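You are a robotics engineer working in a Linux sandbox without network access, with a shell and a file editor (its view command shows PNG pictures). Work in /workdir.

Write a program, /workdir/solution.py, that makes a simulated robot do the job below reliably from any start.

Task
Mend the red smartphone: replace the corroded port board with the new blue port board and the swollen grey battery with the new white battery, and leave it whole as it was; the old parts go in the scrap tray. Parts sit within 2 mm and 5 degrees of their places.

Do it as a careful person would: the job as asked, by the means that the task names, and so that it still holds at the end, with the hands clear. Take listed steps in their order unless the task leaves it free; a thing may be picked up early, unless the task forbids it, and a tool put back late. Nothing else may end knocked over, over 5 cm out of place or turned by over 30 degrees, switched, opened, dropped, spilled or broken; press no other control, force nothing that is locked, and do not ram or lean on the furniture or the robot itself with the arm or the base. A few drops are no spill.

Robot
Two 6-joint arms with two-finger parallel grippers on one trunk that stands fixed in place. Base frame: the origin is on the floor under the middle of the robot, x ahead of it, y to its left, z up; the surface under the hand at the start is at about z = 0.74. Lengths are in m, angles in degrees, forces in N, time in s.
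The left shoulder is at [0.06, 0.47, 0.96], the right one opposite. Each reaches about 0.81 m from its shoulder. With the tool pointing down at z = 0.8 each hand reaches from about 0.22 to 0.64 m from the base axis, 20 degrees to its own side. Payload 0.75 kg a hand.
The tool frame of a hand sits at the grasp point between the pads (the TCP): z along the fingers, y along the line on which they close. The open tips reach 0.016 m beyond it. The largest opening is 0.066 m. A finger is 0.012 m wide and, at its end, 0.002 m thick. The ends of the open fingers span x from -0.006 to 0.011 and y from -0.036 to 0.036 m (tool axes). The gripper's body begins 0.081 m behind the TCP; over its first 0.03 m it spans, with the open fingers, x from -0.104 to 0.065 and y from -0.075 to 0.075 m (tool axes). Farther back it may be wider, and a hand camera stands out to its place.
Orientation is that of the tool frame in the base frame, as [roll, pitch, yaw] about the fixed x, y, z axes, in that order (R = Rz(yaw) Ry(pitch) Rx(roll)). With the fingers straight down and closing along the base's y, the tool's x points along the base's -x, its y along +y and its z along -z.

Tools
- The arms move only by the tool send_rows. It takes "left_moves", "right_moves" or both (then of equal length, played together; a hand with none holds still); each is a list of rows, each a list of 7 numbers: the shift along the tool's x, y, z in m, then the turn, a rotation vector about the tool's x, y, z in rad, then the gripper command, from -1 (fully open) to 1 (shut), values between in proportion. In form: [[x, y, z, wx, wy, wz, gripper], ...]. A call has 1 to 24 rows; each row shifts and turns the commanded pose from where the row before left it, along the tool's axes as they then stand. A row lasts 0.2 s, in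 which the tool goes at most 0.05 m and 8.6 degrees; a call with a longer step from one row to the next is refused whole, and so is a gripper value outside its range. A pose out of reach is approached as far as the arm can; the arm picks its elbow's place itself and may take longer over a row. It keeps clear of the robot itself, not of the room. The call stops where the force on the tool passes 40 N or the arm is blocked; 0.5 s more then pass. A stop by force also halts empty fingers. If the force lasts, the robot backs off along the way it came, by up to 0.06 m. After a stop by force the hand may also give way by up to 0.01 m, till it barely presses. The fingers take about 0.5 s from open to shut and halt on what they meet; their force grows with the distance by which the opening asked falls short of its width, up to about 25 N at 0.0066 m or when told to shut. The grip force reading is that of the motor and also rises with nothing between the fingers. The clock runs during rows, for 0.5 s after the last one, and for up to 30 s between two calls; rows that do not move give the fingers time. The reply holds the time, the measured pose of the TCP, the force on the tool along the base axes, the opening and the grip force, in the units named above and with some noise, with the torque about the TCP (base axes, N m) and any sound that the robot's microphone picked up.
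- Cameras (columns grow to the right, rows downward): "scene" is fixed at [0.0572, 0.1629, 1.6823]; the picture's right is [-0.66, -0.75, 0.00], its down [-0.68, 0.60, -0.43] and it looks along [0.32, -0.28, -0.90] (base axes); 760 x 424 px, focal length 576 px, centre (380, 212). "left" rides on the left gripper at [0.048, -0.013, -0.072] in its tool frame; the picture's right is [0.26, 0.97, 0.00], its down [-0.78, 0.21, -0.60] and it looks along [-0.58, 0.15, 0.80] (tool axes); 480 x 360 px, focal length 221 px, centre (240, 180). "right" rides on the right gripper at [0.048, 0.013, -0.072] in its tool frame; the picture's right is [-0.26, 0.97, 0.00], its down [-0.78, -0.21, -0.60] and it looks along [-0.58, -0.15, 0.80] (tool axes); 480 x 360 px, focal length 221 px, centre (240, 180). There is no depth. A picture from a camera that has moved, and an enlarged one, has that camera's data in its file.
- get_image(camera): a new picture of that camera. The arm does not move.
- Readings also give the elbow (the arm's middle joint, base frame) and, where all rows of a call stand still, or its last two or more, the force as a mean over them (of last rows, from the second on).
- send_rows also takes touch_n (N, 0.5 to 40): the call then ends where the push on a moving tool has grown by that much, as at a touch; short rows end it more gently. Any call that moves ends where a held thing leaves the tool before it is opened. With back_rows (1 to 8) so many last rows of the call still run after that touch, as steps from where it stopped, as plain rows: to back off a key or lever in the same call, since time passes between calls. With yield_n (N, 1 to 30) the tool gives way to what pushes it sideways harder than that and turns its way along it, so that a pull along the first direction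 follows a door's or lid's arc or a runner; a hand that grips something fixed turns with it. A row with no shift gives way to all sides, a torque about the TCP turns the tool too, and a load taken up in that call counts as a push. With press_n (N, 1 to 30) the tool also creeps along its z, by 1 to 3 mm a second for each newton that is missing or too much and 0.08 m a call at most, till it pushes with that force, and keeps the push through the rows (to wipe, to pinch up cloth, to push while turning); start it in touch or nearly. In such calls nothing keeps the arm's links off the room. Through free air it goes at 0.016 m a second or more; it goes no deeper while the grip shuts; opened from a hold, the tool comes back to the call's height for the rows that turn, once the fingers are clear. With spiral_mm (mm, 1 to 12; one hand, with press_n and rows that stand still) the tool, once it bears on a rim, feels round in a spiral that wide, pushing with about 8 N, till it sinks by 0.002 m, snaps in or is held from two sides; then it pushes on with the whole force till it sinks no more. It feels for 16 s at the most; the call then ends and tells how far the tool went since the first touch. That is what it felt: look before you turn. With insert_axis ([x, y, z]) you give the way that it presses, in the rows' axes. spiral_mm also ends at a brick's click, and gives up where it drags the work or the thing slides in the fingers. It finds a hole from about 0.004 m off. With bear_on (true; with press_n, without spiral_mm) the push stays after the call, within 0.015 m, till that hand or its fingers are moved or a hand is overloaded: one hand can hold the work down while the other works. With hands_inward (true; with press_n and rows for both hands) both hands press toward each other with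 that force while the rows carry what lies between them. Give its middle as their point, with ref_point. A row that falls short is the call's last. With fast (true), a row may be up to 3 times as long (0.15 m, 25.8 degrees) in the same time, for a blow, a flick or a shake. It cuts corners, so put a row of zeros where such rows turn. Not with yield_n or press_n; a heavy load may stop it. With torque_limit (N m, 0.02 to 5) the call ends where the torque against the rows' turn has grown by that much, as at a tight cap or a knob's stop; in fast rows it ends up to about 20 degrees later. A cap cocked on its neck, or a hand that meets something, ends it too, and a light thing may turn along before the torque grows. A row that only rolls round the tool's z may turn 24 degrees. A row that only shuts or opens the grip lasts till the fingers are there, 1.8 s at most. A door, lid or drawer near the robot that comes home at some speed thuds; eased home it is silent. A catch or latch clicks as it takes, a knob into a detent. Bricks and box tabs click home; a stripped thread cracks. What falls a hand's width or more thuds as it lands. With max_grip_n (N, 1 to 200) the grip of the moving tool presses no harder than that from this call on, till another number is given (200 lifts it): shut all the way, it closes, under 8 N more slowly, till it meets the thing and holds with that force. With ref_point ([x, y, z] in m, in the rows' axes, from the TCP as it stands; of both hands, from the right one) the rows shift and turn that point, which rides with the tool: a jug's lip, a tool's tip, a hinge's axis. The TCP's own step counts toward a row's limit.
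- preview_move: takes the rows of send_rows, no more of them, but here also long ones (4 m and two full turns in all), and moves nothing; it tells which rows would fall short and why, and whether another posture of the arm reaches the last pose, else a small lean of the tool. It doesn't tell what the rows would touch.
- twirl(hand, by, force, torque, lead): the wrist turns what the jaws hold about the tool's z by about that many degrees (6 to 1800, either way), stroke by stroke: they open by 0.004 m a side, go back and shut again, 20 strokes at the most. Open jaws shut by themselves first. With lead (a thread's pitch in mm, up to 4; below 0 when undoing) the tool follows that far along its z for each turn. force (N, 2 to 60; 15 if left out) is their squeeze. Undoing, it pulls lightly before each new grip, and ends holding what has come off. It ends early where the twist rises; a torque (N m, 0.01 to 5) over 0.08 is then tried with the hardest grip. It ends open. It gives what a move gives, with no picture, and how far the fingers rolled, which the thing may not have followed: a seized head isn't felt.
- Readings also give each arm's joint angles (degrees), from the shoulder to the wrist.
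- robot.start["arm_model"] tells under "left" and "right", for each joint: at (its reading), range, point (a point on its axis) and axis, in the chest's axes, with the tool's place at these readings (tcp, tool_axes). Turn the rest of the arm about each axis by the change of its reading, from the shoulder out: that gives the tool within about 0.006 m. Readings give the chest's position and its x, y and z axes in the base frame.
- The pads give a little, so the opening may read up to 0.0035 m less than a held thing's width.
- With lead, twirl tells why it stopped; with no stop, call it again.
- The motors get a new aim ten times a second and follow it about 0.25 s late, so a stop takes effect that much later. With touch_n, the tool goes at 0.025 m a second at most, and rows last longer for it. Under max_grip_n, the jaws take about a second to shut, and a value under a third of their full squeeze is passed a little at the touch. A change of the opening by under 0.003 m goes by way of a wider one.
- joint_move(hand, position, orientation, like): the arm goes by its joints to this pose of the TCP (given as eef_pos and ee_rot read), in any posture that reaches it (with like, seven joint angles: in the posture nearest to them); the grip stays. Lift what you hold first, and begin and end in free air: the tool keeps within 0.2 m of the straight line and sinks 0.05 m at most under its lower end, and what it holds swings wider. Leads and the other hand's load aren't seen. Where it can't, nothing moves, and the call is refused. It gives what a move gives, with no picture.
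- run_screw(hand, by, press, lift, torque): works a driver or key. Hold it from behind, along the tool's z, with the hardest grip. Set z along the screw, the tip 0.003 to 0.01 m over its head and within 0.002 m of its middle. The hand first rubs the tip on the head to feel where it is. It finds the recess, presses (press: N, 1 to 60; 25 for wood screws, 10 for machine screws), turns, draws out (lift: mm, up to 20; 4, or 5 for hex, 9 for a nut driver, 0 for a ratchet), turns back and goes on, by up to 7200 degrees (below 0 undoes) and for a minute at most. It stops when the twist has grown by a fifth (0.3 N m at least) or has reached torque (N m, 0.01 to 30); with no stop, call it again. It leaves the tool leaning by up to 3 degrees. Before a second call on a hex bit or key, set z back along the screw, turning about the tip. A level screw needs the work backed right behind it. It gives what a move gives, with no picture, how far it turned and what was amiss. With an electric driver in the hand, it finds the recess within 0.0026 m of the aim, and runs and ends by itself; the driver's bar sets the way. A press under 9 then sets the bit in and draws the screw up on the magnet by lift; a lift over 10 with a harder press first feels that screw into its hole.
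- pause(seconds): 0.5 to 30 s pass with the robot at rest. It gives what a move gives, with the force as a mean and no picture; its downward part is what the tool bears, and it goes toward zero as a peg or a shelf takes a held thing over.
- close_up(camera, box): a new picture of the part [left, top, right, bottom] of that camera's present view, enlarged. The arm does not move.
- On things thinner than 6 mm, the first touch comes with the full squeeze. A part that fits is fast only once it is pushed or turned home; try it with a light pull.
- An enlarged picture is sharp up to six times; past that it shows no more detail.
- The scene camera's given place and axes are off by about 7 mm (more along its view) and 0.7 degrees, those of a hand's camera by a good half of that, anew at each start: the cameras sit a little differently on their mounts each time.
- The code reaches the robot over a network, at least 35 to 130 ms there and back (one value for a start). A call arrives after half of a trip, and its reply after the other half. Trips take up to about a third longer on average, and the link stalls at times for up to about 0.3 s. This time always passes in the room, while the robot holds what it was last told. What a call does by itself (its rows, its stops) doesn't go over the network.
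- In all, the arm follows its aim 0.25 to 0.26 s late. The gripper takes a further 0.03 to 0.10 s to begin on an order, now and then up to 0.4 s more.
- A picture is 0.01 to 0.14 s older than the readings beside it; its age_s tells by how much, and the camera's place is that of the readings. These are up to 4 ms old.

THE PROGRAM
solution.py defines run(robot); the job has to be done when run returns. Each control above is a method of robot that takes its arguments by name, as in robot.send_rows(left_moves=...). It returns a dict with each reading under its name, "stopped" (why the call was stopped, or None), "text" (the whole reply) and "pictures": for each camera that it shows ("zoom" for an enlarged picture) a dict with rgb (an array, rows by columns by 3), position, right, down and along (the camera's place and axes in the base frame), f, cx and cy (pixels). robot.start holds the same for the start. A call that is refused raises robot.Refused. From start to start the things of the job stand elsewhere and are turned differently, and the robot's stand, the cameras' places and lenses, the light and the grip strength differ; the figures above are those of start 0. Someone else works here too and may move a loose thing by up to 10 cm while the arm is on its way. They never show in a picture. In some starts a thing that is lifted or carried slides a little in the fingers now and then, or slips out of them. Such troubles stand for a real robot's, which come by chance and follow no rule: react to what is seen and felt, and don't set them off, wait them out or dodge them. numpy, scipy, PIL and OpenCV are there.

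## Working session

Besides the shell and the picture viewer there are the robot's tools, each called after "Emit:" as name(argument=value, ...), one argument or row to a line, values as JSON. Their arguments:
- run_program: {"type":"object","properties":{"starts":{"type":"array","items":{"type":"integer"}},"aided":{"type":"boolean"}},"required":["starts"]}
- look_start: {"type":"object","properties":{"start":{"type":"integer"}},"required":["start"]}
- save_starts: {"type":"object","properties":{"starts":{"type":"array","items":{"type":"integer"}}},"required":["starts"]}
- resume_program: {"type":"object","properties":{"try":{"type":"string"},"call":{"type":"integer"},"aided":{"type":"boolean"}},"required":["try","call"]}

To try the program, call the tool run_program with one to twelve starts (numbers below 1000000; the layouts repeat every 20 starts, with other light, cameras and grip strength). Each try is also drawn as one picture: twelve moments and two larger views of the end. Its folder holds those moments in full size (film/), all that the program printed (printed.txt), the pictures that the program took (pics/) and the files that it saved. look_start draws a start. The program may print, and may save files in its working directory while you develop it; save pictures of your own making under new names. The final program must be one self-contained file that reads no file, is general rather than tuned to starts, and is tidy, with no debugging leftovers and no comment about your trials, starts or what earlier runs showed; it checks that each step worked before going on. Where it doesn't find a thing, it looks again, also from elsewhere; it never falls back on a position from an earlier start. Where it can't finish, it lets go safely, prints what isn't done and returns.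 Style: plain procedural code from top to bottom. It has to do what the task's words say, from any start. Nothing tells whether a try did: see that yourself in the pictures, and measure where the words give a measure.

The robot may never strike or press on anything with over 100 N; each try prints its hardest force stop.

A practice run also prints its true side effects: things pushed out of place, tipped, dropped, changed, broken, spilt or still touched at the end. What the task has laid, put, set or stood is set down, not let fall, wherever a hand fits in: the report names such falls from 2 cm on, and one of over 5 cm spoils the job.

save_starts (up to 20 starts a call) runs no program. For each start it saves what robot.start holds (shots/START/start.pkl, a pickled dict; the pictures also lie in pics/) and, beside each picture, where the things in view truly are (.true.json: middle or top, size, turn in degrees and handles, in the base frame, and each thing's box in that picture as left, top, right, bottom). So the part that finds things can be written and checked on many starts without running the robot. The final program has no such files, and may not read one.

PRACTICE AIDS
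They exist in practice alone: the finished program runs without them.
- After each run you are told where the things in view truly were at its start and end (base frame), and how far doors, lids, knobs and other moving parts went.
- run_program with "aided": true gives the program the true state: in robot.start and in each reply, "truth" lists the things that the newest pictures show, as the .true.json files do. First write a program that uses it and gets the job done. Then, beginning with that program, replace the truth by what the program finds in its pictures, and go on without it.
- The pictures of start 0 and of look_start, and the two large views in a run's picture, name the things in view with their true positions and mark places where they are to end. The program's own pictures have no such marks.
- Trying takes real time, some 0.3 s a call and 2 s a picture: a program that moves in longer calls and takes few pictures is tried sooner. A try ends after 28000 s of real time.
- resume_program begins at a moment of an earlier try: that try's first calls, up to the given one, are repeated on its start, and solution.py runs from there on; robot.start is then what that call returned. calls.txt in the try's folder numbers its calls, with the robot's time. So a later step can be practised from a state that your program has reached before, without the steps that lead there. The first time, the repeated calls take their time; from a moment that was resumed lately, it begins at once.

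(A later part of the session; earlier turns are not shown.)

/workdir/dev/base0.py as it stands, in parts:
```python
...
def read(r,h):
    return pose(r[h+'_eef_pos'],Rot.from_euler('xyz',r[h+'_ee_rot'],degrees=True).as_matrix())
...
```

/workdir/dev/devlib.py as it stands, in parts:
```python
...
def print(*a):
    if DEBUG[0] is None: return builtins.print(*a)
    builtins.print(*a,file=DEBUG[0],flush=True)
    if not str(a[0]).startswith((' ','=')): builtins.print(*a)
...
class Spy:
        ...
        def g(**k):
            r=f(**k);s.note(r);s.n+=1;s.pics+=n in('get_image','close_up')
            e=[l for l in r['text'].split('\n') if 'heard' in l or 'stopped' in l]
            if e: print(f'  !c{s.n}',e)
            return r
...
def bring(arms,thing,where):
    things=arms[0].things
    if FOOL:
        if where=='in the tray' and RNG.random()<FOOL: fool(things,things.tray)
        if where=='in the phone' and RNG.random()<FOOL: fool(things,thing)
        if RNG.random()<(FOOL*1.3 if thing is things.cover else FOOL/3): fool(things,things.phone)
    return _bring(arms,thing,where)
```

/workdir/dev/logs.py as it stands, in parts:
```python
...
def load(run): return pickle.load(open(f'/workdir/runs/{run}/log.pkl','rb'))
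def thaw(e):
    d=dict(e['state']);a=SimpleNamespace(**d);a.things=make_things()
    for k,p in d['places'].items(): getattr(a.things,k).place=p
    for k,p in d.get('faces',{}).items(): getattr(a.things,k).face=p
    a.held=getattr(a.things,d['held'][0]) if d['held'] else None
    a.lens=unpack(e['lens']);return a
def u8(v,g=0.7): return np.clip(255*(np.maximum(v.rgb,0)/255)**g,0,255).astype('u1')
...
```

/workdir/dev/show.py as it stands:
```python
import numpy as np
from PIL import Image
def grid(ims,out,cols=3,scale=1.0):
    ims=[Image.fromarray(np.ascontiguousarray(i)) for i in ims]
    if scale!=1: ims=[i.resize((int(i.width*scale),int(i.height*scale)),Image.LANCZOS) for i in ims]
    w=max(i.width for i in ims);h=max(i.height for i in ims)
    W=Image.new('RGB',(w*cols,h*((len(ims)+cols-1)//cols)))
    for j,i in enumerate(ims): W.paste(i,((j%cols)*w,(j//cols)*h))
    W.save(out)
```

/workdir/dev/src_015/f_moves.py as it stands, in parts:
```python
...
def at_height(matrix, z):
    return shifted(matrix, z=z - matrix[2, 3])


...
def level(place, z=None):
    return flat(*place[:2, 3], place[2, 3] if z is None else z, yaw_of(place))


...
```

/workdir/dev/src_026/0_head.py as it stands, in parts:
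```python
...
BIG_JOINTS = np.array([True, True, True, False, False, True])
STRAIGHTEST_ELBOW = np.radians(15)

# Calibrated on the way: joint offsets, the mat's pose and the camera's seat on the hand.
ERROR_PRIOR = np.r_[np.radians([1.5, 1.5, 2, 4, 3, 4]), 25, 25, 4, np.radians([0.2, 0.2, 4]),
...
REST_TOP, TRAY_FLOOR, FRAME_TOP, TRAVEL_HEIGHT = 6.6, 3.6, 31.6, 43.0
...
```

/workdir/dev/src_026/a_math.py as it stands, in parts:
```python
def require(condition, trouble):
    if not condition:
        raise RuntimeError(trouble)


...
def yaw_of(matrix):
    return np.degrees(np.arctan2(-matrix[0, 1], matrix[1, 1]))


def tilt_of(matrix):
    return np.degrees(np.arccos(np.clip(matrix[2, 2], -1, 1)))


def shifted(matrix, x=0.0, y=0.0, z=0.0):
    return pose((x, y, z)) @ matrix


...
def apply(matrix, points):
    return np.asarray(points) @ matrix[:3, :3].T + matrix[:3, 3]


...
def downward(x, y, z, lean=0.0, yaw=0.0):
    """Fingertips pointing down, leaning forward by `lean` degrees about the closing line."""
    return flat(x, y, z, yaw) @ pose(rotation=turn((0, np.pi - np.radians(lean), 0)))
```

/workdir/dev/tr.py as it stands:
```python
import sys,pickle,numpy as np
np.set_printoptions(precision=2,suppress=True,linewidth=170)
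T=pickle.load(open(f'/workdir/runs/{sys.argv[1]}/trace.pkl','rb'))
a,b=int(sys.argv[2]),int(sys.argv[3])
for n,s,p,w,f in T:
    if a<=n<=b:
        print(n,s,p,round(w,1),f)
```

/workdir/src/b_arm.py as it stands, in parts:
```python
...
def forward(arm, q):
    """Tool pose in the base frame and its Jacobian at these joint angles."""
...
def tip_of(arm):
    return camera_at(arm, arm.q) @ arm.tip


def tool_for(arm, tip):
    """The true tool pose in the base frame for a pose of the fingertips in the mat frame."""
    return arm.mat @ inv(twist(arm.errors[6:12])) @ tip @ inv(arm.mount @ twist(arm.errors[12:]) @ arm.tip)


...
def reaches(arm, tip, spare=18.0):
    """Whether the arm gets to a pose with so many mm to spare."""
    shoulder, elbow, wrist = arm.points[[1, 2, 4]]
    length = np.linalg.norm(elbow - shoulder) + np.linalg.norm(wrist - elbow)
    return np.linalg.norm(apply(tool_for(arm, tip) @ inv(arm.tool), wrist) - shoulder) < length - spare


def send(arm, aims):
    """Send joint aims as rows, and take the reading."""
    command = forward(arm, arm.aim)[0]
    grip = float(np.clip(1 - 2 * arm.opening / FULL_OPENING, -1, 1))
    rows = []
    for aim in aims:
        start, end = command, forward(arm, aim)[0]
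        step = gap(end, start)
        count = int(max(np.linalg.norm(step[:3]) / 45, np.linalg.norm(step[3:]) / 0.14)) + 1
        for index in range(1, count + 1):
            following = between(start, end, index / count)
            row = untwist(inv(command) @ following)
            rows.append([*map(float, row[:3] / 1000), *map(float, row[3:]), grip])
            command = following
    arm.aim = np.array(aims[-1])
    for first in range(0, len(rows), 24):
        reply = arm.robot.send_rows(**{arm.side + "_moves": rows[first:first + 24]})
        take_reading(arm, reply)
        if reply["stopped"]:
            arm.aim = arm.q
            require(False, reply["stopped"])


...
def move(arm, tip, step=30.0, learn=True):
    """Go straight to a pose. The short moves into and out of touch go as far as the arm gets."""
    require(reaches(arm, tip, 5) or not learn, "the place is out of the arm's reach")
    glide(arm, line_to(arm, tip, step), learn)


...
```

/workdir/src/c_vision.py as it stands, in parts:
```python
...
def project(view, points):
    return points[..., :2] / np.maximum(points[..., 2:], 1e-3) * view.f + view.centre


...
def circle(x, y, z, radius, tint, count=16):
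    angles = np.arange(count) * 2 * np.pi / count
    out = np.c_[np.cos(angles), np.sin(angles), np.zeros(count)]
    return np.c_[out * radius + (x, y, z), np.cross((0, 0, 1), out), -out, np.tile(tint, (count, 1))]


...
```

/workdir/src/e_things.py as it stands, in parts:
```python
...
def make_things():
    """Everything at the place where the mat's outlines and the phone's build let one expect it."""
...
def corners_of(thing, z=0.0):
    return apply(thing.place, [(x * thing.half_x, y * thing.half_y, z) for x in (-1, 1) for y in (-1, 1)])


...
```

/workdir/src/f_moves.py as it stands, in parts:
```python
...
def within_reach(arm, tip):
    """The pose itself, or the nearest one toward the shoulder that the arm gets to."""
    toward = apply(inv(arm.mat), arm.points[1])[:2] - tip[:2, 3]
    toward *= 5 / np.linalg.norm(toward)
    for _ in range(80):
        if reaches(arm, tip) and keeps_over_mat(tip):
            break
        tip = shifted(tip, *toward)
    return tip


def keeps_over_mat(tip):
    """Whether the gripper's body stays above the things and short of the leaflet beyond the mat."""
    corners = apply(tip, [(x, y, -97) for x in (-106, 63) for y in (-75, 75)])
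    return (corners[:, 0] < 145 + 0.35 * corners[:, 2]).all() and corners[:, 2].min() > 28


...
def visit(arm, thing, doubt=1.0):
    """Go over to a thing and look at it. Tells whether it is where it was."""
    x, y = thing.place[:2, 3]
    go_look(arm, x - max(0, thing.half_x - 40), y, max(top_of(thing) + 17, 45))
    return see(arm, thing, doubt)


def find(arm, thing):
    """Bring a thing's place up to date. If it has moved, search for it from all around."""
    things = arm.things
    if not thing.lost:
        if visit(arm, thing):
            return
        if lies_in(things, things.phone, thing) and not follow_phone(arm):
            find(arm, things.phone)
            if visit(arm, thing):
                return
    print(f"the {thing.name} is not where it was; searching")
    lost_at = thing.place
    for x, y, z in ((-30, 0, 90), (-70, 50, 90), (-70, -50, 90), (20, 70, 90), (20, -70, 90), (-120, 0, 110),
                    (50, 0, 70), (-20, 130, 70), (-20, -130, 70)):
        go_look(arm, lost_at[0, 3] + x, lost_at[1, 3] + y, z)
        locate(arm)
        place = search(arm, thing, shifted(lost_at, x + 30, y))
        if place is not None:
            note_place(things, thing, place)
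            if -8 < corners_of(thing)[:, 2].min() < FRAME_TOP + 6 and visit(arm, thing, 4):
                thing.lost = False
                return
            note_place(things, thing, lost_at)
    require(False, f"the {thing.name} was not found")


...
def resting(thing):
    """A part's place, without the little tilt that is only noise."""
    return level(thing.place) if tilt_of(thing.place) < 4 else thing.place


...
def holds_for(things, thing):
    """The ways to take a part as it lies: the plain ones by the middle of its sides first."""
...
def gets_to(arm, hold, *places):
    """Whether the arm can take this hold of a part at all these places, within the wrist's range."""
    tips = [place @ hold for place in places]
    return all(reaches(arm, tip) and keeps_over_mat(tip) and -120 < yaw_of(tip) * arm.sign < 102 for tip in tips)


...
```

View /workdir/pics/a.png

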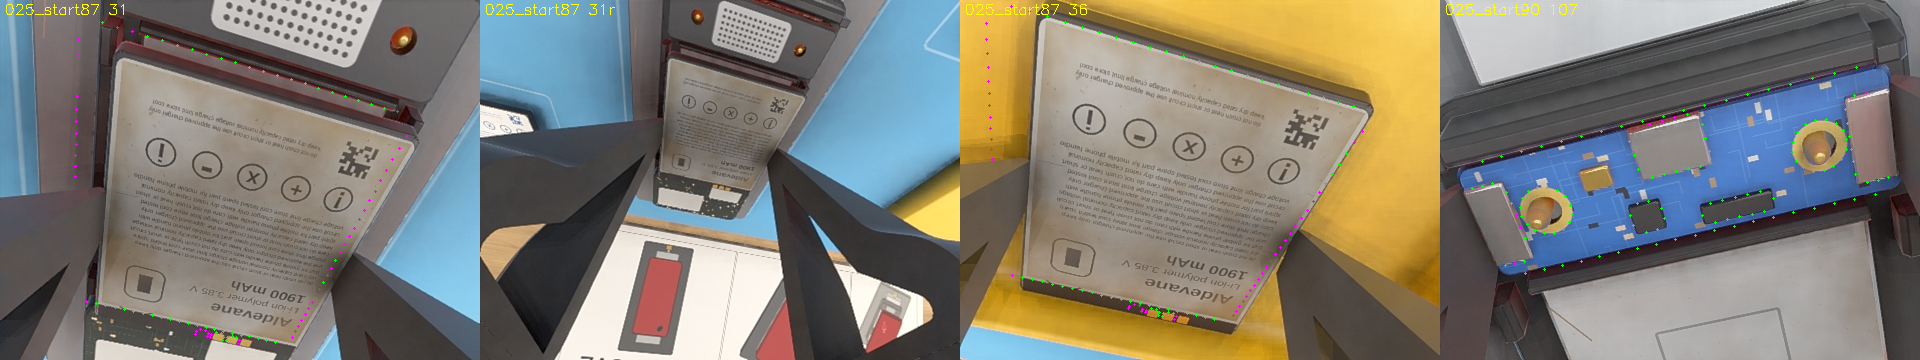

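Emit:
run_program(
  starts=[79,81,87,89,90,63],
)

```text
start 79: the program ran to its end; ended at 422 s after 454 calls; force stops 0; side effects: none; picture: runs/028_start79/film.png
truly, at the start (base frame, m): new blue port board middle [0.408, -0.125, 0.756], turned -90.0 degrees; new white battery middle [0.518, -0.125, 0.757], turned -90.0 degrees; red back cover middle [0.463, 0.0, 0.776], turned -90.0 degrees; scrap tray top [0.498, 0.215, 0.752], turned -90.0 degrees; scrap tray middle [0.498, 0.215, 0.757], turned -90.0 degrees; clamped phone middle [0.463, 0.0, 0.764], turned -90.0 degrees; blue work board middle [0.463, 0.0, 0.747], turned -90.0 degrees
truly, at the end (base frame, m): new blue port board middle [0.415, -0.001, 0.774], turned -90.0 degrees; black speaker bar middle [0.415, -0.001, 0.778], turned -90.0 degrees; red back cover middle [0.463, 0.0, 0.776], turned -90.0 degrees; corroded port board middle [0.468, 0.216, 0.753], turned -90.0 degrees; swollen grey battery middle [0.511, 0.213, 0.754], turned -90.0 degrees; scrap tray top [0.498, 0.215, 0.752], turned -90.0 degrees; scrap tray middle [0.498, 0.215, 0.757], turned -90.0 degrees; clamped phone middle [0.463, 0.0, 0.764], turned -90.0 degrees; blue work board middle [0.463, 0.0, 0.747], turned -90.0 degrees
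TEST FOOL phone [-38.0, 18.0] -13
the phone is not where it was; searching
TEST FOOL scrap tray [47.0, 4.0] 0
the scrap tray is not where it was; searching
TEST FOOL scrap tray [63.0, -43.0] 19
the scrap tray is not where it was; searching
TEST FOOL speaker bar [22.0, -53.0] -25
the speaker bar is not where it was; searching
TEST FOOL back cover [37.0, -41.0] 3
TEST FOOL phone [-25.0, 41.0] -2
trouble with the back cover: no hand gets to the back cover
the phone is not where it was; searching
the back cover is not where it was; searching
the phone is mended and the old parts are in the scrap tray

start 81: the program ran to its end; ended at 597 s after 630 calls; force stops 0; side effects: none; picture: runs/028_start81/film.png
truly, at the start (base frame, m): new blue port board middle [0.358, -0.125, 0.756], turned -90.0 degrees; new white battery middle [0.468, -0.125, 0.757], turned -90.0 degrees; red back cover middle [0.413, 0.0, 0.776], turned -90.0 degrees; scrap tray top [0.448, 0.215, 0.752], turned -90.0 degrees; clamped phone middle [0.413, 0.0, 0.764], turned -90.0 degrees; blue work board middle [0.413, 0.0, 0.747], turned -90.0 degrees; scrap tray middle [0.448, 0.215, 0.757], turned -90.0 degrees
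truly, at the end (base frame, m): new blue port board middle [0.366, -0.001, 0.774], turned -90.0 degrees; black speaker bar middle [0.365, 0.0, 0.778], turned -90.0 degrees; red back cover middle [0.413, 0.0, 0.776], turned -90.0 degrees; corroded port board middle [0.417, 0.219, 0.753], turned -91.0 degrees; swollen grey battery middle [0.462, 0.218, 0.754], turned -92.0 degrees; scrap tray top [0.447, 0.22, 0.752], turned -91.0 degrees; scrap tray middle [0.447, 0.22, 0.757], turned -91.0 degrees; clamped phone middle [0.413, 0.0, 0.764], turned -90.0 degrees; blue work board middle [0.413, 0.0, 0.747], turned -90.0 degrees
TEST FOOL phone [90.0, -33.0] -22
the phone is not where it was; searching
TEST FOOL phone [20.0, -49.0] -5
the phone is not where it was; searching
TEST FOOL phone [-58.0, 28.0] 16
the phone is not where it was; searching
TEST FOOL scrap tray [-72.0, -45.0] -16
the scrap tray is not where it was; searching
TEST FOOL new port board [-20.0, 79.0] 24
TEST FOOL phone [45.0, -77.0] -24
the new port board is not where it was; searching
the phone is not where it was; searching
TEST FOOL speaker bar [-46.0, 26.0] -20
TEST FOOL phone [-19.0, 57.0] -1
the speaker bar is not where it was; searching
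trouble with the speaker bar: the speaker bar is no longer where it was
the phone is not where it was; searching
TEST FOOL phone [-54.0, -1.0] 22
trouble with the new battery: stopped in row 2 (right hand): the held thing left the tool; the commanded pose is now the measured one
the new battery is not where it was; searching
the phone is not where it was; searching
TEST FOOL back cover [48.0, 40.0] -15
TEST FOOL phone [70.0, -25.0] 4
the back cover is not where it was; searching
the phone is not where it was; searching
trouble with the back cover: the phone was not found
the phone is not where it was; searching
the phone is mended and the old parts are in the scrap tray

start 87: the program ran to its end; ended at 1491 s after 1246 calls; force stops 0; side effects: none; picture: runs/028_start87/film.png
truly, at the start (base frame, m): new blue port board middle [0.408, -0.125, 0.756], turned -90.0 degrees; new white battery middle [0.518, -0.125, 0.757], turned -90.0 degrees; red back cover middle [0.463, 0.0, 0.776], turned -90.0 degrees; scrap tray top [0.498, 0.215, 0.752], turned -90.0 degrees; clamped phone middle [0.463, 0.0, 0.764], turned -90.0 degrees; blue work board middle [0.463, 0.0, 0.747], turned -90.0 degrees; scrap tray middle [0.498, 0.215, 0.757], turned -90.0 degrees
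truly, at the end (base frame, m): new white battery middle [0.518, -0.125, 0.757], turned -90.0 degrees; black speaker bar middle [0.394, 0.11, 0.757], turned -90.0 degrees; red back cover middle [0.463, -0.236, 0.753], turned -90.0 degrees; corroded port board middle [0.469, 0.214, 0.753], turned -90.0 degrees; swollen grey battery middle [0.514, 0.214, 0.754], turned -90.0 degrees; scrap tray top [0.498, 0.215, 0.752], turned -90.0 degrees; scrap tray middle [0.498, 0.215, 0.757], turned -90.0 degrees; clamped phone middle [0.463, 0.0, 0.764], turned -90.0 degrees; blue work board middle [0.463, 0.0, 0.747], turned -90.0 degrees
TEST FOOL scrap tray [25.0, -85.0] -10
the scrap tray is not where it was; searching
trouble with the corroded port board: the fingers did not get down beside the corroded port board
TEST FOOL new port board [-10.0, -39.0] 10
the new port board is not where it was; searching
TEST FOOL speaker bar [-33.0, -86.0] 16
the speaker bar is not where it was; searching
trouble with the speaker bar: the speaker bar was not found
the speaker bar is not where it was; searching
trouble with the speaker bar: the speaker bar was not found
the speaker bar is not where it was; searching
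trouble with the speaker bar: the speaker bar was not found
the speaker bar is not where it was; searching
trouble with the speaker bar: the speaker bar was not found
the speaker bar is not where it was; searching
trouble with the speaker bar: the speaker bar was not found
the speaker bar is not where it was; searching
trouble with the speaker bar: the speaker bar was not found
the speaker bar is not where it was; searching
trouble with the speaker bar: the speaker bar was not found
the speaker bar is not where it was; searching
trouble with the speaker bar: the speaker bar was not found
the speaker bar is not where it was; searching
trouble with the speaker bar: the speaker bar was not found
the speaker bar is not where it was; searching
trouble with the speaker bar: the speaker bar was not found
the speaker bar is not where it was; searching
trouble with the speaker bar: the speaker bar was not found
the speaker bar is not where it was; searching
trouble with the speaker bar: the speaker bar was not found
the speaker bar is not where it was; searching
trouble with the speaker bar: the speaker bar was not found
the speaker bar is not where it was; searching
trouble with the speaker bar: the speaker bar was not found
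the speaker bar is not where it was; searching
trouble with the speaker bar: the speaker bar was not found
the speaker bar is not where it was; searching
trouble with the speaker bar: the speaker bar was not found
not done: the speaker bar is not in the phone
not done: the new battery is not in the phone
not done: the back cover is not in the phone

start 89: the program ran to its end; ended at 613 s after 609 calls; force stops 0; side effects: none; picture: runs/028_start89/film.png
truly, at the start (base frame, m): new blue port board middle [0.358, -0.225, 0.756], turned -90.0 degrees; new white battery middle [0.468, -0.225, 0.757], turned -90.0 degrees; red back cover middle [0.413, -0.1, 0.776], turned -90.0 degrees; scrap tray top [0.448, 0.115, 0.752], turned -90.0 degrees; clamped phone middle [0.413, -0.1, 0.764], turned -90.0 degrees; scrap tray middle [0.448, 0.115, 0.757], turned -90.0 degrees; blue work board middle [0.413, -0.1, 0.747], turned -90.0 degrees; repair leaflet middle [0.674, -0.16, 0.873], turned -91.0 degrees
truly, at the end (base frame, m): red back cover middle [0.413, -0.1, 0.776], turned -90.0 degrees; corroded port board middle [0.418, 0.115, 0.753], turned -90.0 degrees; swollen grey battery middle [0.461, 0.116, 0.754], turned -91.0 degrees; scrap tray top [0.448, 0.116, 0.752], turned -90.0 degrees; clamped phone middle [0.413, -0.1, 0.764], turned -90.0 degrees; blue work board middle [0.413, -0.1, 0.747], turned -90.0 degrees; scrap tray middle [0.448, 0.116, 0.757], turned -90.0 degrees
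TEST FOOL phone [-14.0, -95.0] -1
the phone is not where it was; searching
trouble with the swollen battery: stopped in row 5 (left hand): the held thing left the tool; the commanded pose is now the measured one
the swollen battery is not where it was; searching
TEST FOOL scrap tray [5.0, -41.0] 10
the scrap tray is not where it was; searching
TEST FOOL speaker bar [65.0, -59.0] -2
TEST FOOL phone [-21.0, -64.0] -20
the speaker bar is not where it was; searching
the phone is not where it was; searching
TEST FOOL new battery [-6.0, 79.0] -19
TEST FOOL phone [-45.0, 37.0] -23
the new battery is not where it was; searching
the phone is not where it was; searching
trouble with the new battery: stopped in row 4 (right hand): the held thing left the tool; the commanded pose is now the measured one
the new battery is not where it was; searching
trouble with the new battery: the fingers did not close squarely on the new battery
TEST FOOL phone [-82.0, -27.0] -21
the phone is not where it was; searching
the phone is mended and the old parts are in the scrap tray

start 90: the program ran to its end; ended at 257 s after 276 calls; force stops 0; side effects: none; picture: runs/028_start90/film.png
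truly, at the start (base frame, m): new blue port board middle [0.308, -0.225, 0.756], turned -90.0 degrees; new white battery middle [0.418, -0.225, 0.757], turned -90.0 degrees; red back cover middle [0.363, -0.1, 0.776], turned -90.0 degrees; scrap tray top [0.398, 0.115, 0.752], turned -90.0 degrees; clamped phone middle [0.363, -0.1, 0.764], turned -90.0 degrees; scrap tray middle [0.398, 0.115, 0.757], turned -90.0 degrees; blue work board middle [0.363, -0.1, 0.747], turned -90.0 degrees; repair leaflet middle [0.656, -0.081, 0.873], turned -79.0 degrees
truly, at the end (base frame, m): new blue port board middle [0.308, -0.225, 0.756], turned -90.0 degrees; new white battery middle [0.418, -0.225, 0.757], turned -90.0 degrees; black speaker bar middle [0.294, 0.007, 0.757], turned -90.0 degrees; red back cover middle [0.362, -0.335, 0.753], turned -90.0 degrees; corroded port board middle [0.467, 0.01, 0.749], turned -122.0 degrees; swollen grey battery middle [0.41, 0.115, 0.754], turned -90.0 degrees; scrap tray top [0.398, 0.115, 0.752], turned -90.0 degrees; clamped phone middle [0.363, -0.1, 0.764], turned -90.0 degrees; scrap tray middle [0.398, 0.115, 0.757], turned -90.0 degrees; blue work board middle [0.363, -0.1, 0.747], turned -90.0 degrees
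TEST FOOL phone [-47.0, 77.0] 19
the phone is not where it was; searching
the corroded port board is not where it was; searching
trouble with the corroded port board: no hand gets to the corroded port board
trouble with the corroded port board: no hand gets to the corroded port board
trouble with the corroded port board: no hand gets to the corroded port board
trouble with the corroded port board: no hand gets to the corroded port board
trouble with the corroded port board: no hand gets to the corroded port board
trouble with the corroded port board: no hand gets to the corroded port board
trouble with the corroded port board: no hand gets to the corroded port board
trouble with the corroded port board: no hand gets to the corroded port board
trouble with the corroded port board: no hand gets to the corroded port board
trouble with the corroded port board: no hand gets to the corroded port board
trouble with the corroded port board: no hand gets to the corroded port board
trouble with the corroded port board: no hand gets to the corroded port board
trouble with the corroded port board: no hand gets to the corroded port board
trouble with the corroded port board: no hand gets to the corroded port board
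trouble with the corroded port board: no hand gets to the corroded port board
not done: the corroded port board is not in the tray
not done: the new port board is not in the phone
not done: the speaker bar is not in the phone
not done: the new battery is not in the phone
not done: the back cover is not in the phone

start 63: the program ran to its end; ended at 499 s after 527 calls; force stops 1, the hardest at 50 N; side effects: none; picture: runs/028_start63/film.png
truly, at the start (base frame, m): new blue port board middle [0.308, -0.125, 0.756], turned -90.0 degrees; new white battery middle [0.418, -0.125, 0.757], turned -90.0 degrees; red back cover middle [0.363, 0.0, 0.776], turned -90.0 degrees; scrap tray top [0.398, 0.215, 0.752], turned -90.0 degrees; scrap tray middle [0.398, 0.215, 0.757], turned -90.0 degrees; clamped phone middle [0.363, 0.0, 0.764], turned -90.0 degrees; blue work board middle [0.363, 0.0, 0.747], turned -90.0 degrees; repair leaflet middle [0.657, -0.024, 0.873], turned -93.0 degrees
truly, at the end (base frame, m): new blue port board middle [0.316, 0.001, 0.774], turned -90.0 degrees; black speaker bar middle [0.315, 0.0, 0.778], turned -90.0 degrees; red back cover middle [0.363, 0.0, 0.776], turned -90.0 degrees; corroded port board middle [0.368, 0.215, 0.753], turned -90.0 degrees; swollen grey battery middle [0.411, 0.216, 0.754], turned -90.0 degrees; scrap tray top [0.398, 0.216, 0.752], turned -90.0 degrees; scrap tray middle [0.398, 0.216, 0.757], turned -90.0 degrees; clamped phone middle [0.363, 0.0, 0.764], turned -90.0 degrees; blue work board middle [0.363, 0.0, 0.747], turned -90.0 degrees
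TEST FOOL phone [-34.0, 49.0] 5
the phone is not where it was; searching
TEST FOOL scrap tray [-73.0, -18.0] -19
the scrap tray is not where it was; searching
TEST FOOL speaker bar [-64.0, 51.0] -8
the speaker bar is not where it was; searching
trouble with the speaker bar: stopped in row 5 (left hand): the force on the tool passed its limit at 50 N (the readings are from after the stop) (hand on the robot's body); the commanded pose is now the measured one
the left hand is not free yet: it found no way there; nothing moved
the left hand is not free yet: it found no way there; nothing moved
TEST FOOL back cover [-31.0, -61.0] 5
TEST FOOL phone [66.0, 21.0] -1
the back cover is not where it was; searching
the phone is not where it was; searching
trouble with the back cover: the phone was not found
the phone is not where it was; searching
the phone is mended and the old parts are in the scrap tray
```

```bash
cd /workdir; grep -n -B14 -A8 "robot's body" runs/028_start63/debug.txt | cut -c1-200 | head -60; grep -n -A42 "FOOL speaker" runs/028_start87/debug.txt | cut -c1-160; grep -n -B10 -A3 "no hand" runs/028_start90/debug.txt | head -20
```

```text
111-TEST FOOL speaker bar [-64.0, 51.0] -8
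112-== c239 speaker bar in the phone
113-   l110 c243 left False 54 0.56 jump [0. 0. 0.] tip [-135.49  161.42   45.81]
114-   m111 c244 speaker bar  False 33 0.39 [-132.39  166.51    7.04   -0.15    0.37   -0.15] 
115-the speaker bar is not where it was; searching
116-   l112 c246 left True 81 0.77 jump [ 1.57 -1.18 -2.31] tip [-162.85  159.24   88.32]
117-   m114 c250 speaker bar  False 65 1.0 [-60.19 108.9   -5.22   1.06  -3.8    0.61] 
118-   m115 c250 speaker bar  False 65 1.0 [-60.19 108.9   -5.22   1.06  -3.8    0.61] 
119-   m116 c251 speaker bar  False 62 1.0 [-67.55 110.18   3.42   0.85  -0.19   0.5 ] 
120-   l117 c253 left True 54 0.86 jump [-4.   -0.06  0.87] tip [-207.32  210.71   91.09]
121-   m118 c253 speaker bar  False 6 0.07 [-169.49  193.16   41.9   -17.13  -42.01   -0.87] 
122-   m119 c254 speaker bar  False 35 0.95 [-76.62 139.39   3.22  -1.71  -1.1  -90.33] 
123-   l120 c256 left True 98 0.62 jump [-0.22  0.92  1.9 ] tip [-206.19  112.96   90.2 ]
124-   m121 c257 speaker bar  True 84 1.0 [-69.88 110.43   6.16  -0.04  -0.22   0.03] like 0.73
125:  !c258 ["stopped in row 5 (left hand): the force on the tool passed its limit at 50 N (the readings are from after the stop) (hand on the robot's body); the commanded pose is now the measured one
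126:trouble with the speaker bar: stopped in row 5 (left hand): the force on the tool passed its limit at 50 N (the readings are from after the stop) (hand on the robot's body); the commanded pose is 
127-the left hand is not free yet: it found no way there; nothing moved
128-the left hand is not free yet: it found no way there; nothing moved
129:  !c259 ["stopped (left hand): the arm was blocked (hand on the robot's body); the commanded pose is now the measured one"]
130-== c259 speaker bar in the phone
131-   l122 c261 left True 218 0.99 jump [-2.15 -2.29  0.58] tip [-45.17  -1.59  55.83]
132-   m123 c262 phone  True 284 0.99 [-0.01  0.26  0.03 -0.32  0.35 -0.06] 
133-   l124 c264 left True 127 0.93 jump [1.85 0.17 0.47] tip [-64.84 108.4   53.99]
134-   m125 c265 speaker bar  True 84 1.0 [-70.33 110.2    6.95   0.1    0.38   0.05] like 0.90
135-  hold c265 left lean 0 open 63 way (0, 0) True [0.  0.  0.2]
136-   m128 c271 speaker bar  True 84 1.0 [-70.33 110.21   7.16   0.03   0.4   -0.  ] like 0.89
137-   m130 c295 speaker bar HELD True 84 1.0 [-69.82 109.59  24.36  -0.33   0.31  -0.33] 
119:TEST FOOL speaker bar [-33.0, -86.0] 16
120-== c258 speaker bar in the phone
121-   m114 c262 speaker bar  False 29 0.35 [-97.32  24.63   6.8    0.63   0.45   0.29] 
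122-the speaker bar is not where it was; searching
123-   l115 c264 right True 183 0.69 jump [1.03 0.15 0.38] tip [-131.67   27.46   85.89]
124-   m116 c264 speaker bar  False 0 0.0 [79.67  8.65 -2.91 14.39 -6.32 16.31] 
125-   m118 c268 speaker bar  False 29 0.35 [-102.1    24.77    2.52    9.97    0.9     5.17] 
126-   m119 c268 speaker bar  False 29 0.35 [-102.1    24.77    2.52    9.97    0.9     5.17] 
127-   m122 c274 speaker bar  True 84 1.0 [-67.07 110.54   6.43  -0.19   0.48  -0.18] like 0.80
128-   m123 c274 speaker bar  True 84 1.0 [-67.07 110.54   6.43  -0.19   0.48  -0.18] like 0.80
129-   l124 c276 right True 185 0.72 jump [-1.36  0.06  0.32] tip [-99.46  36.31  44.45]
130-   m125 c277 speaker bar  False 22 1.0 [-67.91 111.04   5.48  -0.23  -0.08  -0.12] 
131-   l126 c279 right True 225 0.88 jump [ 2.38 -0.25 -2.15] tip [-168.31  -24.79   88.83]
132-   m128 c283 speaker bar  False 28 0.68 [-66.04  -8.45  18.99   1.06  -9.02   0.77] 
133-   m129 c283 speaker bar  False 28 0.68 [-66.04  -8.45  18.99   1.06  -9.02   0.77] 
134-   m130 c283 speaker bar  False 10 0.12 [-142.69  -23.93    2.35   -1.78    0.25   18.6 ] 
135-   l131 c285 right True 220 0.74 jump [-2.48  0.24  2.48] tip [-112.55   35.71   91.34]
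136-   m133 c289 speaker bar  True 47 1.0 [-68.08 110.95   5.76   0.69   0.32   0.29] like 0.90
137-   m134 c289 speaker bar  True 47 1.0 [-68.08 110.95   5.76   0.69   0.32   0.29] like 0.90
138-   m136 c292 speaker bar  False 13 0.76 [-69.89 116.53   4.91   2.92   0.02   1.83] 
139-   m138 c295 speaker bar  True 83 0.99 [ 21.72 -13.49  49.77  -1.18 -13.11  -1.27] like 0.77
140-   l139 c297 right True 212 0.76 jump [ 0.8  -0.28  1.05] tip [-222.86   23.44  109.26]
141-   m141 c301 speaker bar  False 45 0.54 [-254.97  -96.83   20.19   17.21   -6.89    5.53] 
142-   m142 c301 speaker bar  False 45 0.54 [-254.97  -96.83   20.19   17.21   -6.89    5.53] 
143-   m143 c301 speaker bar  False 0 0.0 [-191.81   24.85    3.     -0.      0.     15.52] 
144-   l144 c303 right True 277 0.96 jump [-1.45  0.49 -0.91] tip [-58.8    9.27  68.17]
145-   m145 c304 speaker bar  True 84 1.0 [-68.52 110.77   5.81   0.55  -0.07   0.07] like 0.82
146-   m147 c306 speaker bar  False 0 0.0 [-68.52 110.77   5.81   0.55  -0.07   0.07] 
147-   l148 c308 right True 145 0.7 jump [ 1.29 -0.2   0.06] tip [-155.52   65.92   67.7 ]
148-   m150 c312 speaker bar  False 53 1.0 [-72.21 109.94  11.76   0.26   2.43   0.26] 
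149-   m151 c312 speaker bar  False 53 1.0 [-72.21 109.94  11.76   0.26   2.43   0.26] 
150-   m153 c316 speaker bar  False 57 1.0 [-64.66 110.58   3.28  -0.59  -0.63  -0.49] 
151-   m154 c316 speaker bar  False 57 1.0 [-64.66 110.58   3.28  -0.59  -0.63  -0.49] 
152-   m156 c319 speaker bar  False 51 0.77 [-90.79 -27.54  16.7   15.88  29.17  16.26] 
153-   m157 c319 speaker bar  False 0 0.0 [ -91.81 -105.15    3.      0.      0.     15.52] 
154-trouble with the speaker bar: the speaker bar was not found
155-== c320 speaker bar in the phone
156-   l158 c322 right True 225 0.98 jump [-1.07  0.17  0.6 ] tip [-47.51   0.1   45.66]
157-   m159 c323 phone  True 258 0.99 [-0.04  0.09  0.   -0.1   0.12 -0.08] 
158-   m161 c326 speaker bar  False 29 0.35 [-97.23  21.05   6.79   0.6    0.45   0.3 ] 
159-the speaker bar is not where it was; searching
160-   m163 c328 speaker bar  False 0 0.0 [78.56  9.41 -2.77 16.21 -7.86 19.8 ] 
161-   m165 c332 speaker bar  False 29 0.35 [-102.14   24.76    2.47    9.83    0.9     5.02] 
81-  bear c197 -1.5
82-   m89 c201 corroded port board  True 118 0.78 [10.66 96.72 -0.35 -0.04  1.23  0.56] like 0.90
83-=> c201 False [   5.79 -118.56   -3.95   -0.05    1.23    0.56]
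84-== c201 corroded port board in the tray
85-   m91 c206 corroded port board  False 0 0.0 [13.07 97.29 -1.04  0.14  0.09  0.44] 
86-the corroded port board is not where it was; searching
87-   m94 c212 corroded port board  True 106 0.7 [104.65 110.73  -2.05   0.46   0.62 -31.45] like 0.74
88-   m95 c212 corroded port board  True 106 0.7 [104.65 110.73  -2.05   0.46   0.62 -31.45] like 0.74
89-   l96 c214 left True 46 1.0 jump [-0.41  0.42 -1.03] tip [ 87.07 134.19  46.02]
90-   m97 c215 corroded port board  True 115 0.78 [103.63 110.33  -1.11   0.24   1.28 -31.22] like 0.87
91:trouble with the corroded port board: no hand gets to the corroded port board
92-== c216 corroded port board in the tray
93-   m99 c219 corroded port board  True 100 0.76 [103.85 110.36  -1.44   0.58   1.05 -31.1 ] like 0.90
94:trouble with the corroded port board: no hand gets to the corroded port board
95-== c221 corroded port board in the tray
96-   m101 c224 corroded port board  True 106 0.75 [103.83 110.24  -1.53   0.48   1.36 -31.17] like 0.86
97:trouble with the corroded port board: no hand gets to the corroded port board
98-== c225 corroded port board in the tray
99-   m103 c228 corroded port board  True 107 0.75 [103.81 110.25  -1.44   0.57   1.37 -31.11] like 0.89
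100:trouble with the corroded port board: no hand gets to the corroded port board
```

```bash
cd /workdir/dev; python3 tr.py 028_start63 252 261; python3 - <<'E'
from logs import *
import glob,os
def wrist(a,q): 
    T=forward(a,q)[0];return apply(T@inv(a.tool),a.points[4]),T[:3,3]
res=[]
for run in sorted(glob.glob('/workdir/runs/02[345678]_start*')):
    run=os.path.basename(run)
    try: L=load(run);G=pickle.load(open(f'/workdir/runs/{run}/lag.pkl','rb'))
    except Exception: continue
    arms={}
    for e in L:
        if e['state']['side'] not in arms: arms[e['state']['side']]=SimpleNamespace(**e['state'])
    W=np.array([np.r_[wrist(arms[g['side']],g['q'])] for g in G if g['side'] in arms])
    d=np.hypot(W[:,0],W[:,1]);i=d.argmin();j=W[:,0].argmin()
    res.append((d[i],run,W[i].round(),W[j].round()))
for r in sorted(res,key=lambda r:r[0])[:14]: print(round(r[0]),*r[1:])
E
```

```text
252 left [-203.32  210.77   90.22 -179.78    0.12  179.82] 60.7 [ 3.8 -5.1 -1.6]
255 left [-205.98  112.04   88.3  -180.     -0.19  179.9 ] 60.7 [-1.4  7.7  1. ]
258 left [-182.16  105.72   79.91  179.86   -1.8   177.94] 63.4 [  8.9 -11.7  -6.2]
259 left [-181.82  107.77   81.12  179.97   -2.    178.64] 62.5 [ 0.2 -0.3 -0.1]
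260 left [ -43.02    0.71   55.25 -178.88    0.01 -179.39] 61.6 [-6.4 10.7  0.8]
203 028_start63 [ 167.  116. 1055.  162.  117.  856.] [ 166.  215. 1057.  162.  215.  858.]
216 028_start81 [ 172.  130. 1075.  177.  126.  875.] [ 172.  130. 1075.  177.  126.  875.]
217 026_start63 [ 192.  102. 1055.  189.  103.  855.] [ 192.  102. 1055.  189.  103.  855.]
227 026_start72 [ 222.   46. 1056.  302.   45.  872.] [ 222.   49. 1056.  301.   46.  872.]
229 027_start90 [ 204. -104. 1072.  197. -102.  873.] [ 204. -104. 1072.  197. -102.  873.]
231 028_start87 [ 230.   18. 1071.  238.   19.  871.] [ 230.   18. 1071.  238.   19.  871.]
234 026_start66 [ 217.   88. 1054.  214.   87.  854.] [ 217.   88. 1054.  214.   87.  854.]
236 025_start70 [ 234.   24. 1091.  269.   17.  894.] [ 234.   24. 1091.  269.   17.  894.]
237 028_start90 [ 235.   25. 1082.  271.   21.  886.] [ 235.   25. 1082.  271.   21.  886.]
237 026_start81 [ 234.   42. 1061.  290.   44.  869.] [ 226.  140. 1051.  231.  136.  851.]
239 025_start90 [ 238.   26. 1082.  273.   21.  886.] [ 237. -232. 1087.  267. -220.  890.]
240 025_start66 [ 239.   21. 1086.  282.   21.  891.] [ 239.   21. 1086.  282.   21.  891.]
242 026_start64 [ 231.   72. 1087.  268.   75.  891.] [ 219. -179. 1052.  223. -191.  853.]
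243 025_start64 [ 231.   74. 1087.  269.   77.  891.] [ 231.   74. 1087.  269.   77.  891.]
```

View /workdir/runs/028_start63/film.png

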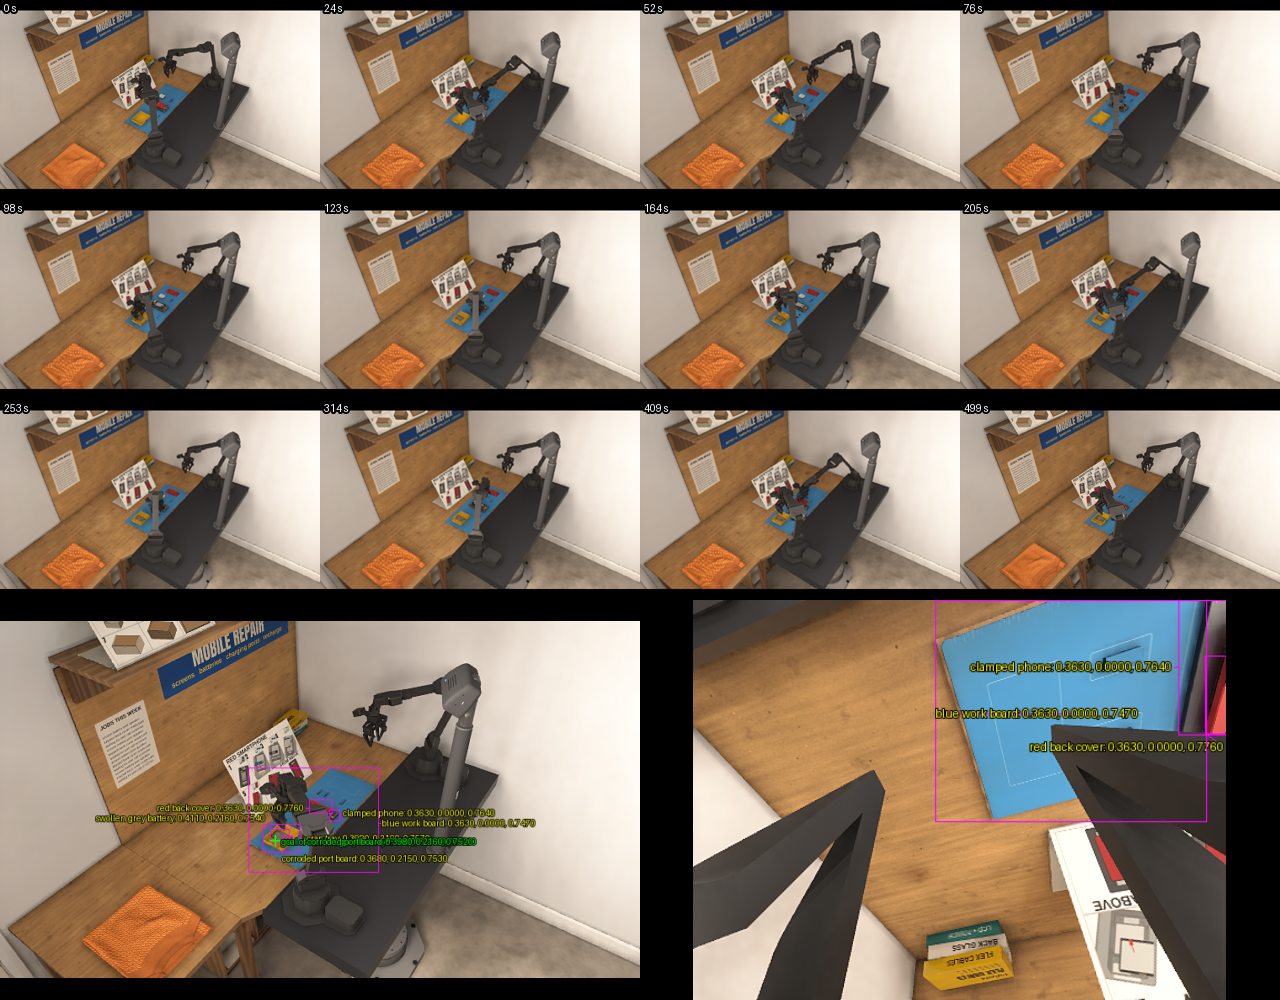

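```bash
cd /workdir/dev; python3 - <<'E'
from logs import *
L=load('028_start63');ims=[]
for i in (110,112,117,120):
    e=L[i];a=thaw(e);im=u8(a.lens);T=e['T']
    for x,col in ((-183,(255,0,0)),(-163,(0,255,0)),(-143,(0,255,255))):
        P=apply(inv(T),[(x,y,80) for y in range(-200,400,4)]);P=P[P[:,2]>10]
        for u in project(a.lens,P): cv2.circle(im,tuple(np.round(u).astype(int).tolist()),1,col,-1)
    ims.append(im);print(i,T[:3,3])
grid(ims,'/workdir/pics/a.png',4)
E
```

```text
110 [-183.29  151.47  136.97]
112 [-210.56  148.02  179.38]
117 [-254.88  201.05  182.4 ]
120 [-252.96  103.57  181.95]
```

View /workdir/pics/a.png

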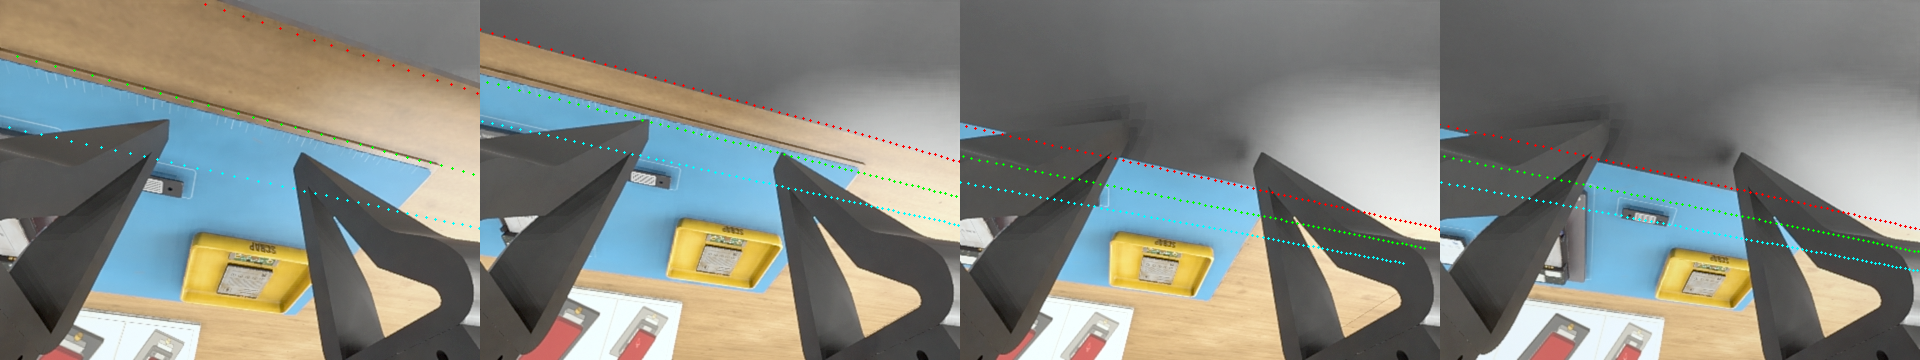

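```bash
cd /workdir; python3 - <<'E'
def sub(p,a,b):
    s=open(p).read();assert s.count(a)==1,(p,a,s.count(a));open(p,'w').write(s.replace(a,b))
sub('src/0_head.py','''STRAIGHTEST_ELBOW = np.radians(15)
''','''STRAIGHTEST_ELBOW = np.radians(15)
STAND_FRONT, STAND_TOP = 180.0, 828.0
''')
p='src/b_arm.py'
sub(p,'''def send(arm, aims):''','''def clears_stand(arm, tip, spare=12.0):
    """Whether the gripper and its load keep off the plate on which the arms stand."""
    tool = tool_for(arm, tip)
    body = apply(tool, [(x, s * y, z) for x, y, z in ((65, 75, -81), (-104, 75, -81), (18, 65, -50)) for s in (-1, 1)])
    ends = apply(tool, [(arm.held.half_x if arm.held else 11, y, 16) for y in (-36, 36)])
    return (ends[:, 0].min() > STAND_FRONT + spare
            and ((body[:, 0] > STAND_FRONT + spare) | (body[:, 2] > STAND_TOP + spare)).all())


def send(arm, aims):''')
sub(p,'''    require(reaches(arm, tip, 5) or not learn, "the place is out of the arm's reach")
''','''    require(not learn or reaches(arm, tip, 5) and clears_stand(arm, tip, 5), "the place is out of the arm's reach")
''')
p='src/f_moves.py'
sub(p,'''    """The pose itself, or the nearest one toward the shoulder that the arm gets to."""
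    toward = apply(inv(arm.mat), arm.points[1])[:2] - tip[:2, 3]
    toward *= 5 / np.linalg.norm(toward)
    for _ in range(80):
        if reaches(arm, tip) and keeps_over_mat(tip):
            break
        tip = shifted(tip, *toward)
    return tip
''','''    """The pose itself, or one near it that the arm gets to: ahead of its stand, or toward its shoulder."""
    toward = apply(inv(arm.mat), arm.points[1])[:2] - tip[:2, 3]
    toward *= 5 / np.linalg.norm(toward)
    for _ in range(120):
        if not clears_stand(arm, tip):
            tip = shifted(tip, 5)
        elif not (reaches(arm, tip) and keeps_over_mat(tip)):
            tip = shifted(tip, *toward)
        else:
            break
    return tip
''')
sub(p,'''    return all(reaches(arm, tip) and keeps_over_mat(tip) and -120 < yaw_of(tip) * arm.sign < 102 for tip in tips)
''','''    return all(reaches(arm, tip) and clears_stand(arm, tip) and keeps_over_mat(tip)
               and -120 < yaw_of(tip) * arm.sign < 102 for tip in tips)
''')
sub(p,'''    """A part's place, without the little tilt that is only noise."""
    return level(thing.place) if tilt_of(thing.place) < 4 else thing.place
''','''    """A part's place, without the little tilt or the dip into the mat that is only noise."""
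    place = level(thing.place) if tilt_of(thing.place) < 4 else thing.place
    return at_height(place, max(place[2, 3], 0))
''')
sub(p,'''    """Bring a thing's place up to date. If it has moved, search for it from all around."""
''','''    """Bring a thing's place up to date. If it has moved, search for it from all around.

    A find is checked from close by, unless only the other arm can get there."""
''')
sub(p,'''            if -8 < corners_of(thing)[:, 2].min() < FRAME_TOP + 6 and visit(arm, thing, 4):
''','''            afar = not reaches(arm, downward(*place[:2, 3], TRAVEL_HEIGHT, arm.lean))
            if -8 < corners_of(thing)[:, 2].min() < FRAME_TOP + 6 and (visit(arm, thing, 4) or afar):
''')
E
cd dev; python3 - <<'E'
from logs import *
L=load('028_start90');a=thaw(L[103]);t=a.things.old_board
print([(h.way,h.lean,round(h.depth,1)) for h in holds_for(a.things,t) if gets_to(a,h.pose,resting(t))][:8])
# how near did ordinary moves come to the stand?
import glob,os
for run in sorted(glob.glob('/workdir/runs/025_start*')):
    run=os.path.basename(run);L=load(run);worst=99
    for e in L:
        a=SimpleNamespace(**e['state']);a.held=None
        tip=tip_of(a)
        for s in range(0,60,3):
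            if not clears_stand(a,tip,s): worst=min(worst,s);break
    print(run,worst,end='; ')
E
```

```text
[((0, 0), 24, np.float64(0.6)), ((0, -2.0), 24, np.float64(0.6)), ((0, -4), 24, np.float64(0.6)), ((0, 0), 24, np.float64(0.6)), ((0, -2.0), 24, np.float64(0.6)), ((0, -4), 24, np.float64(0.6)), ((0, 0), 24, np.float64(0.6)), ((0, -2.0), 24, np.float64(0.6))]Traceback (most recent call last):
  File "<stdin>", line 13, in <module>
TypeError: print() got an unexpected keyword argument 'end'
```

```bash
cd /workdir/dev; python3 - <<'E'
from logs import *
import glob,os
for run in sorted(glob.glob('/workdir/runs/025_start*')):
    run=os.path.basename(run);L=load(run);worst=99
    for e in L:
        a=SimpleNamespace(**e['state']);a.held=getattr(make_things(),a.held[0]) if a.held else None
        tip=tip_of(a)
        for s in range(0,60,3):
            if not clears_stand(a,tip,s): worst=min(worst,s);break
    print(run,worst)
E
cd ..; echo 0.5 > dev/drop.txt; echo 0.5 > dev/fool.txt;  sed -i 's|if RNG.random()<(FOOL\*1.3 if thing is things.cover else FOOL/3): fool(things,things.phone)|if RNG.random()<FOOL/6: fool(things,things.phone)|' dev/devlib.py
```

```text
025_start63 54
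025_start64 48
025_start65 42
025_start66 57
025_start68 51
025_start70 51
025_start72 99
025_start79 99
025_start81 99
025_start87 99
025_start89 99
025_start90 48
```

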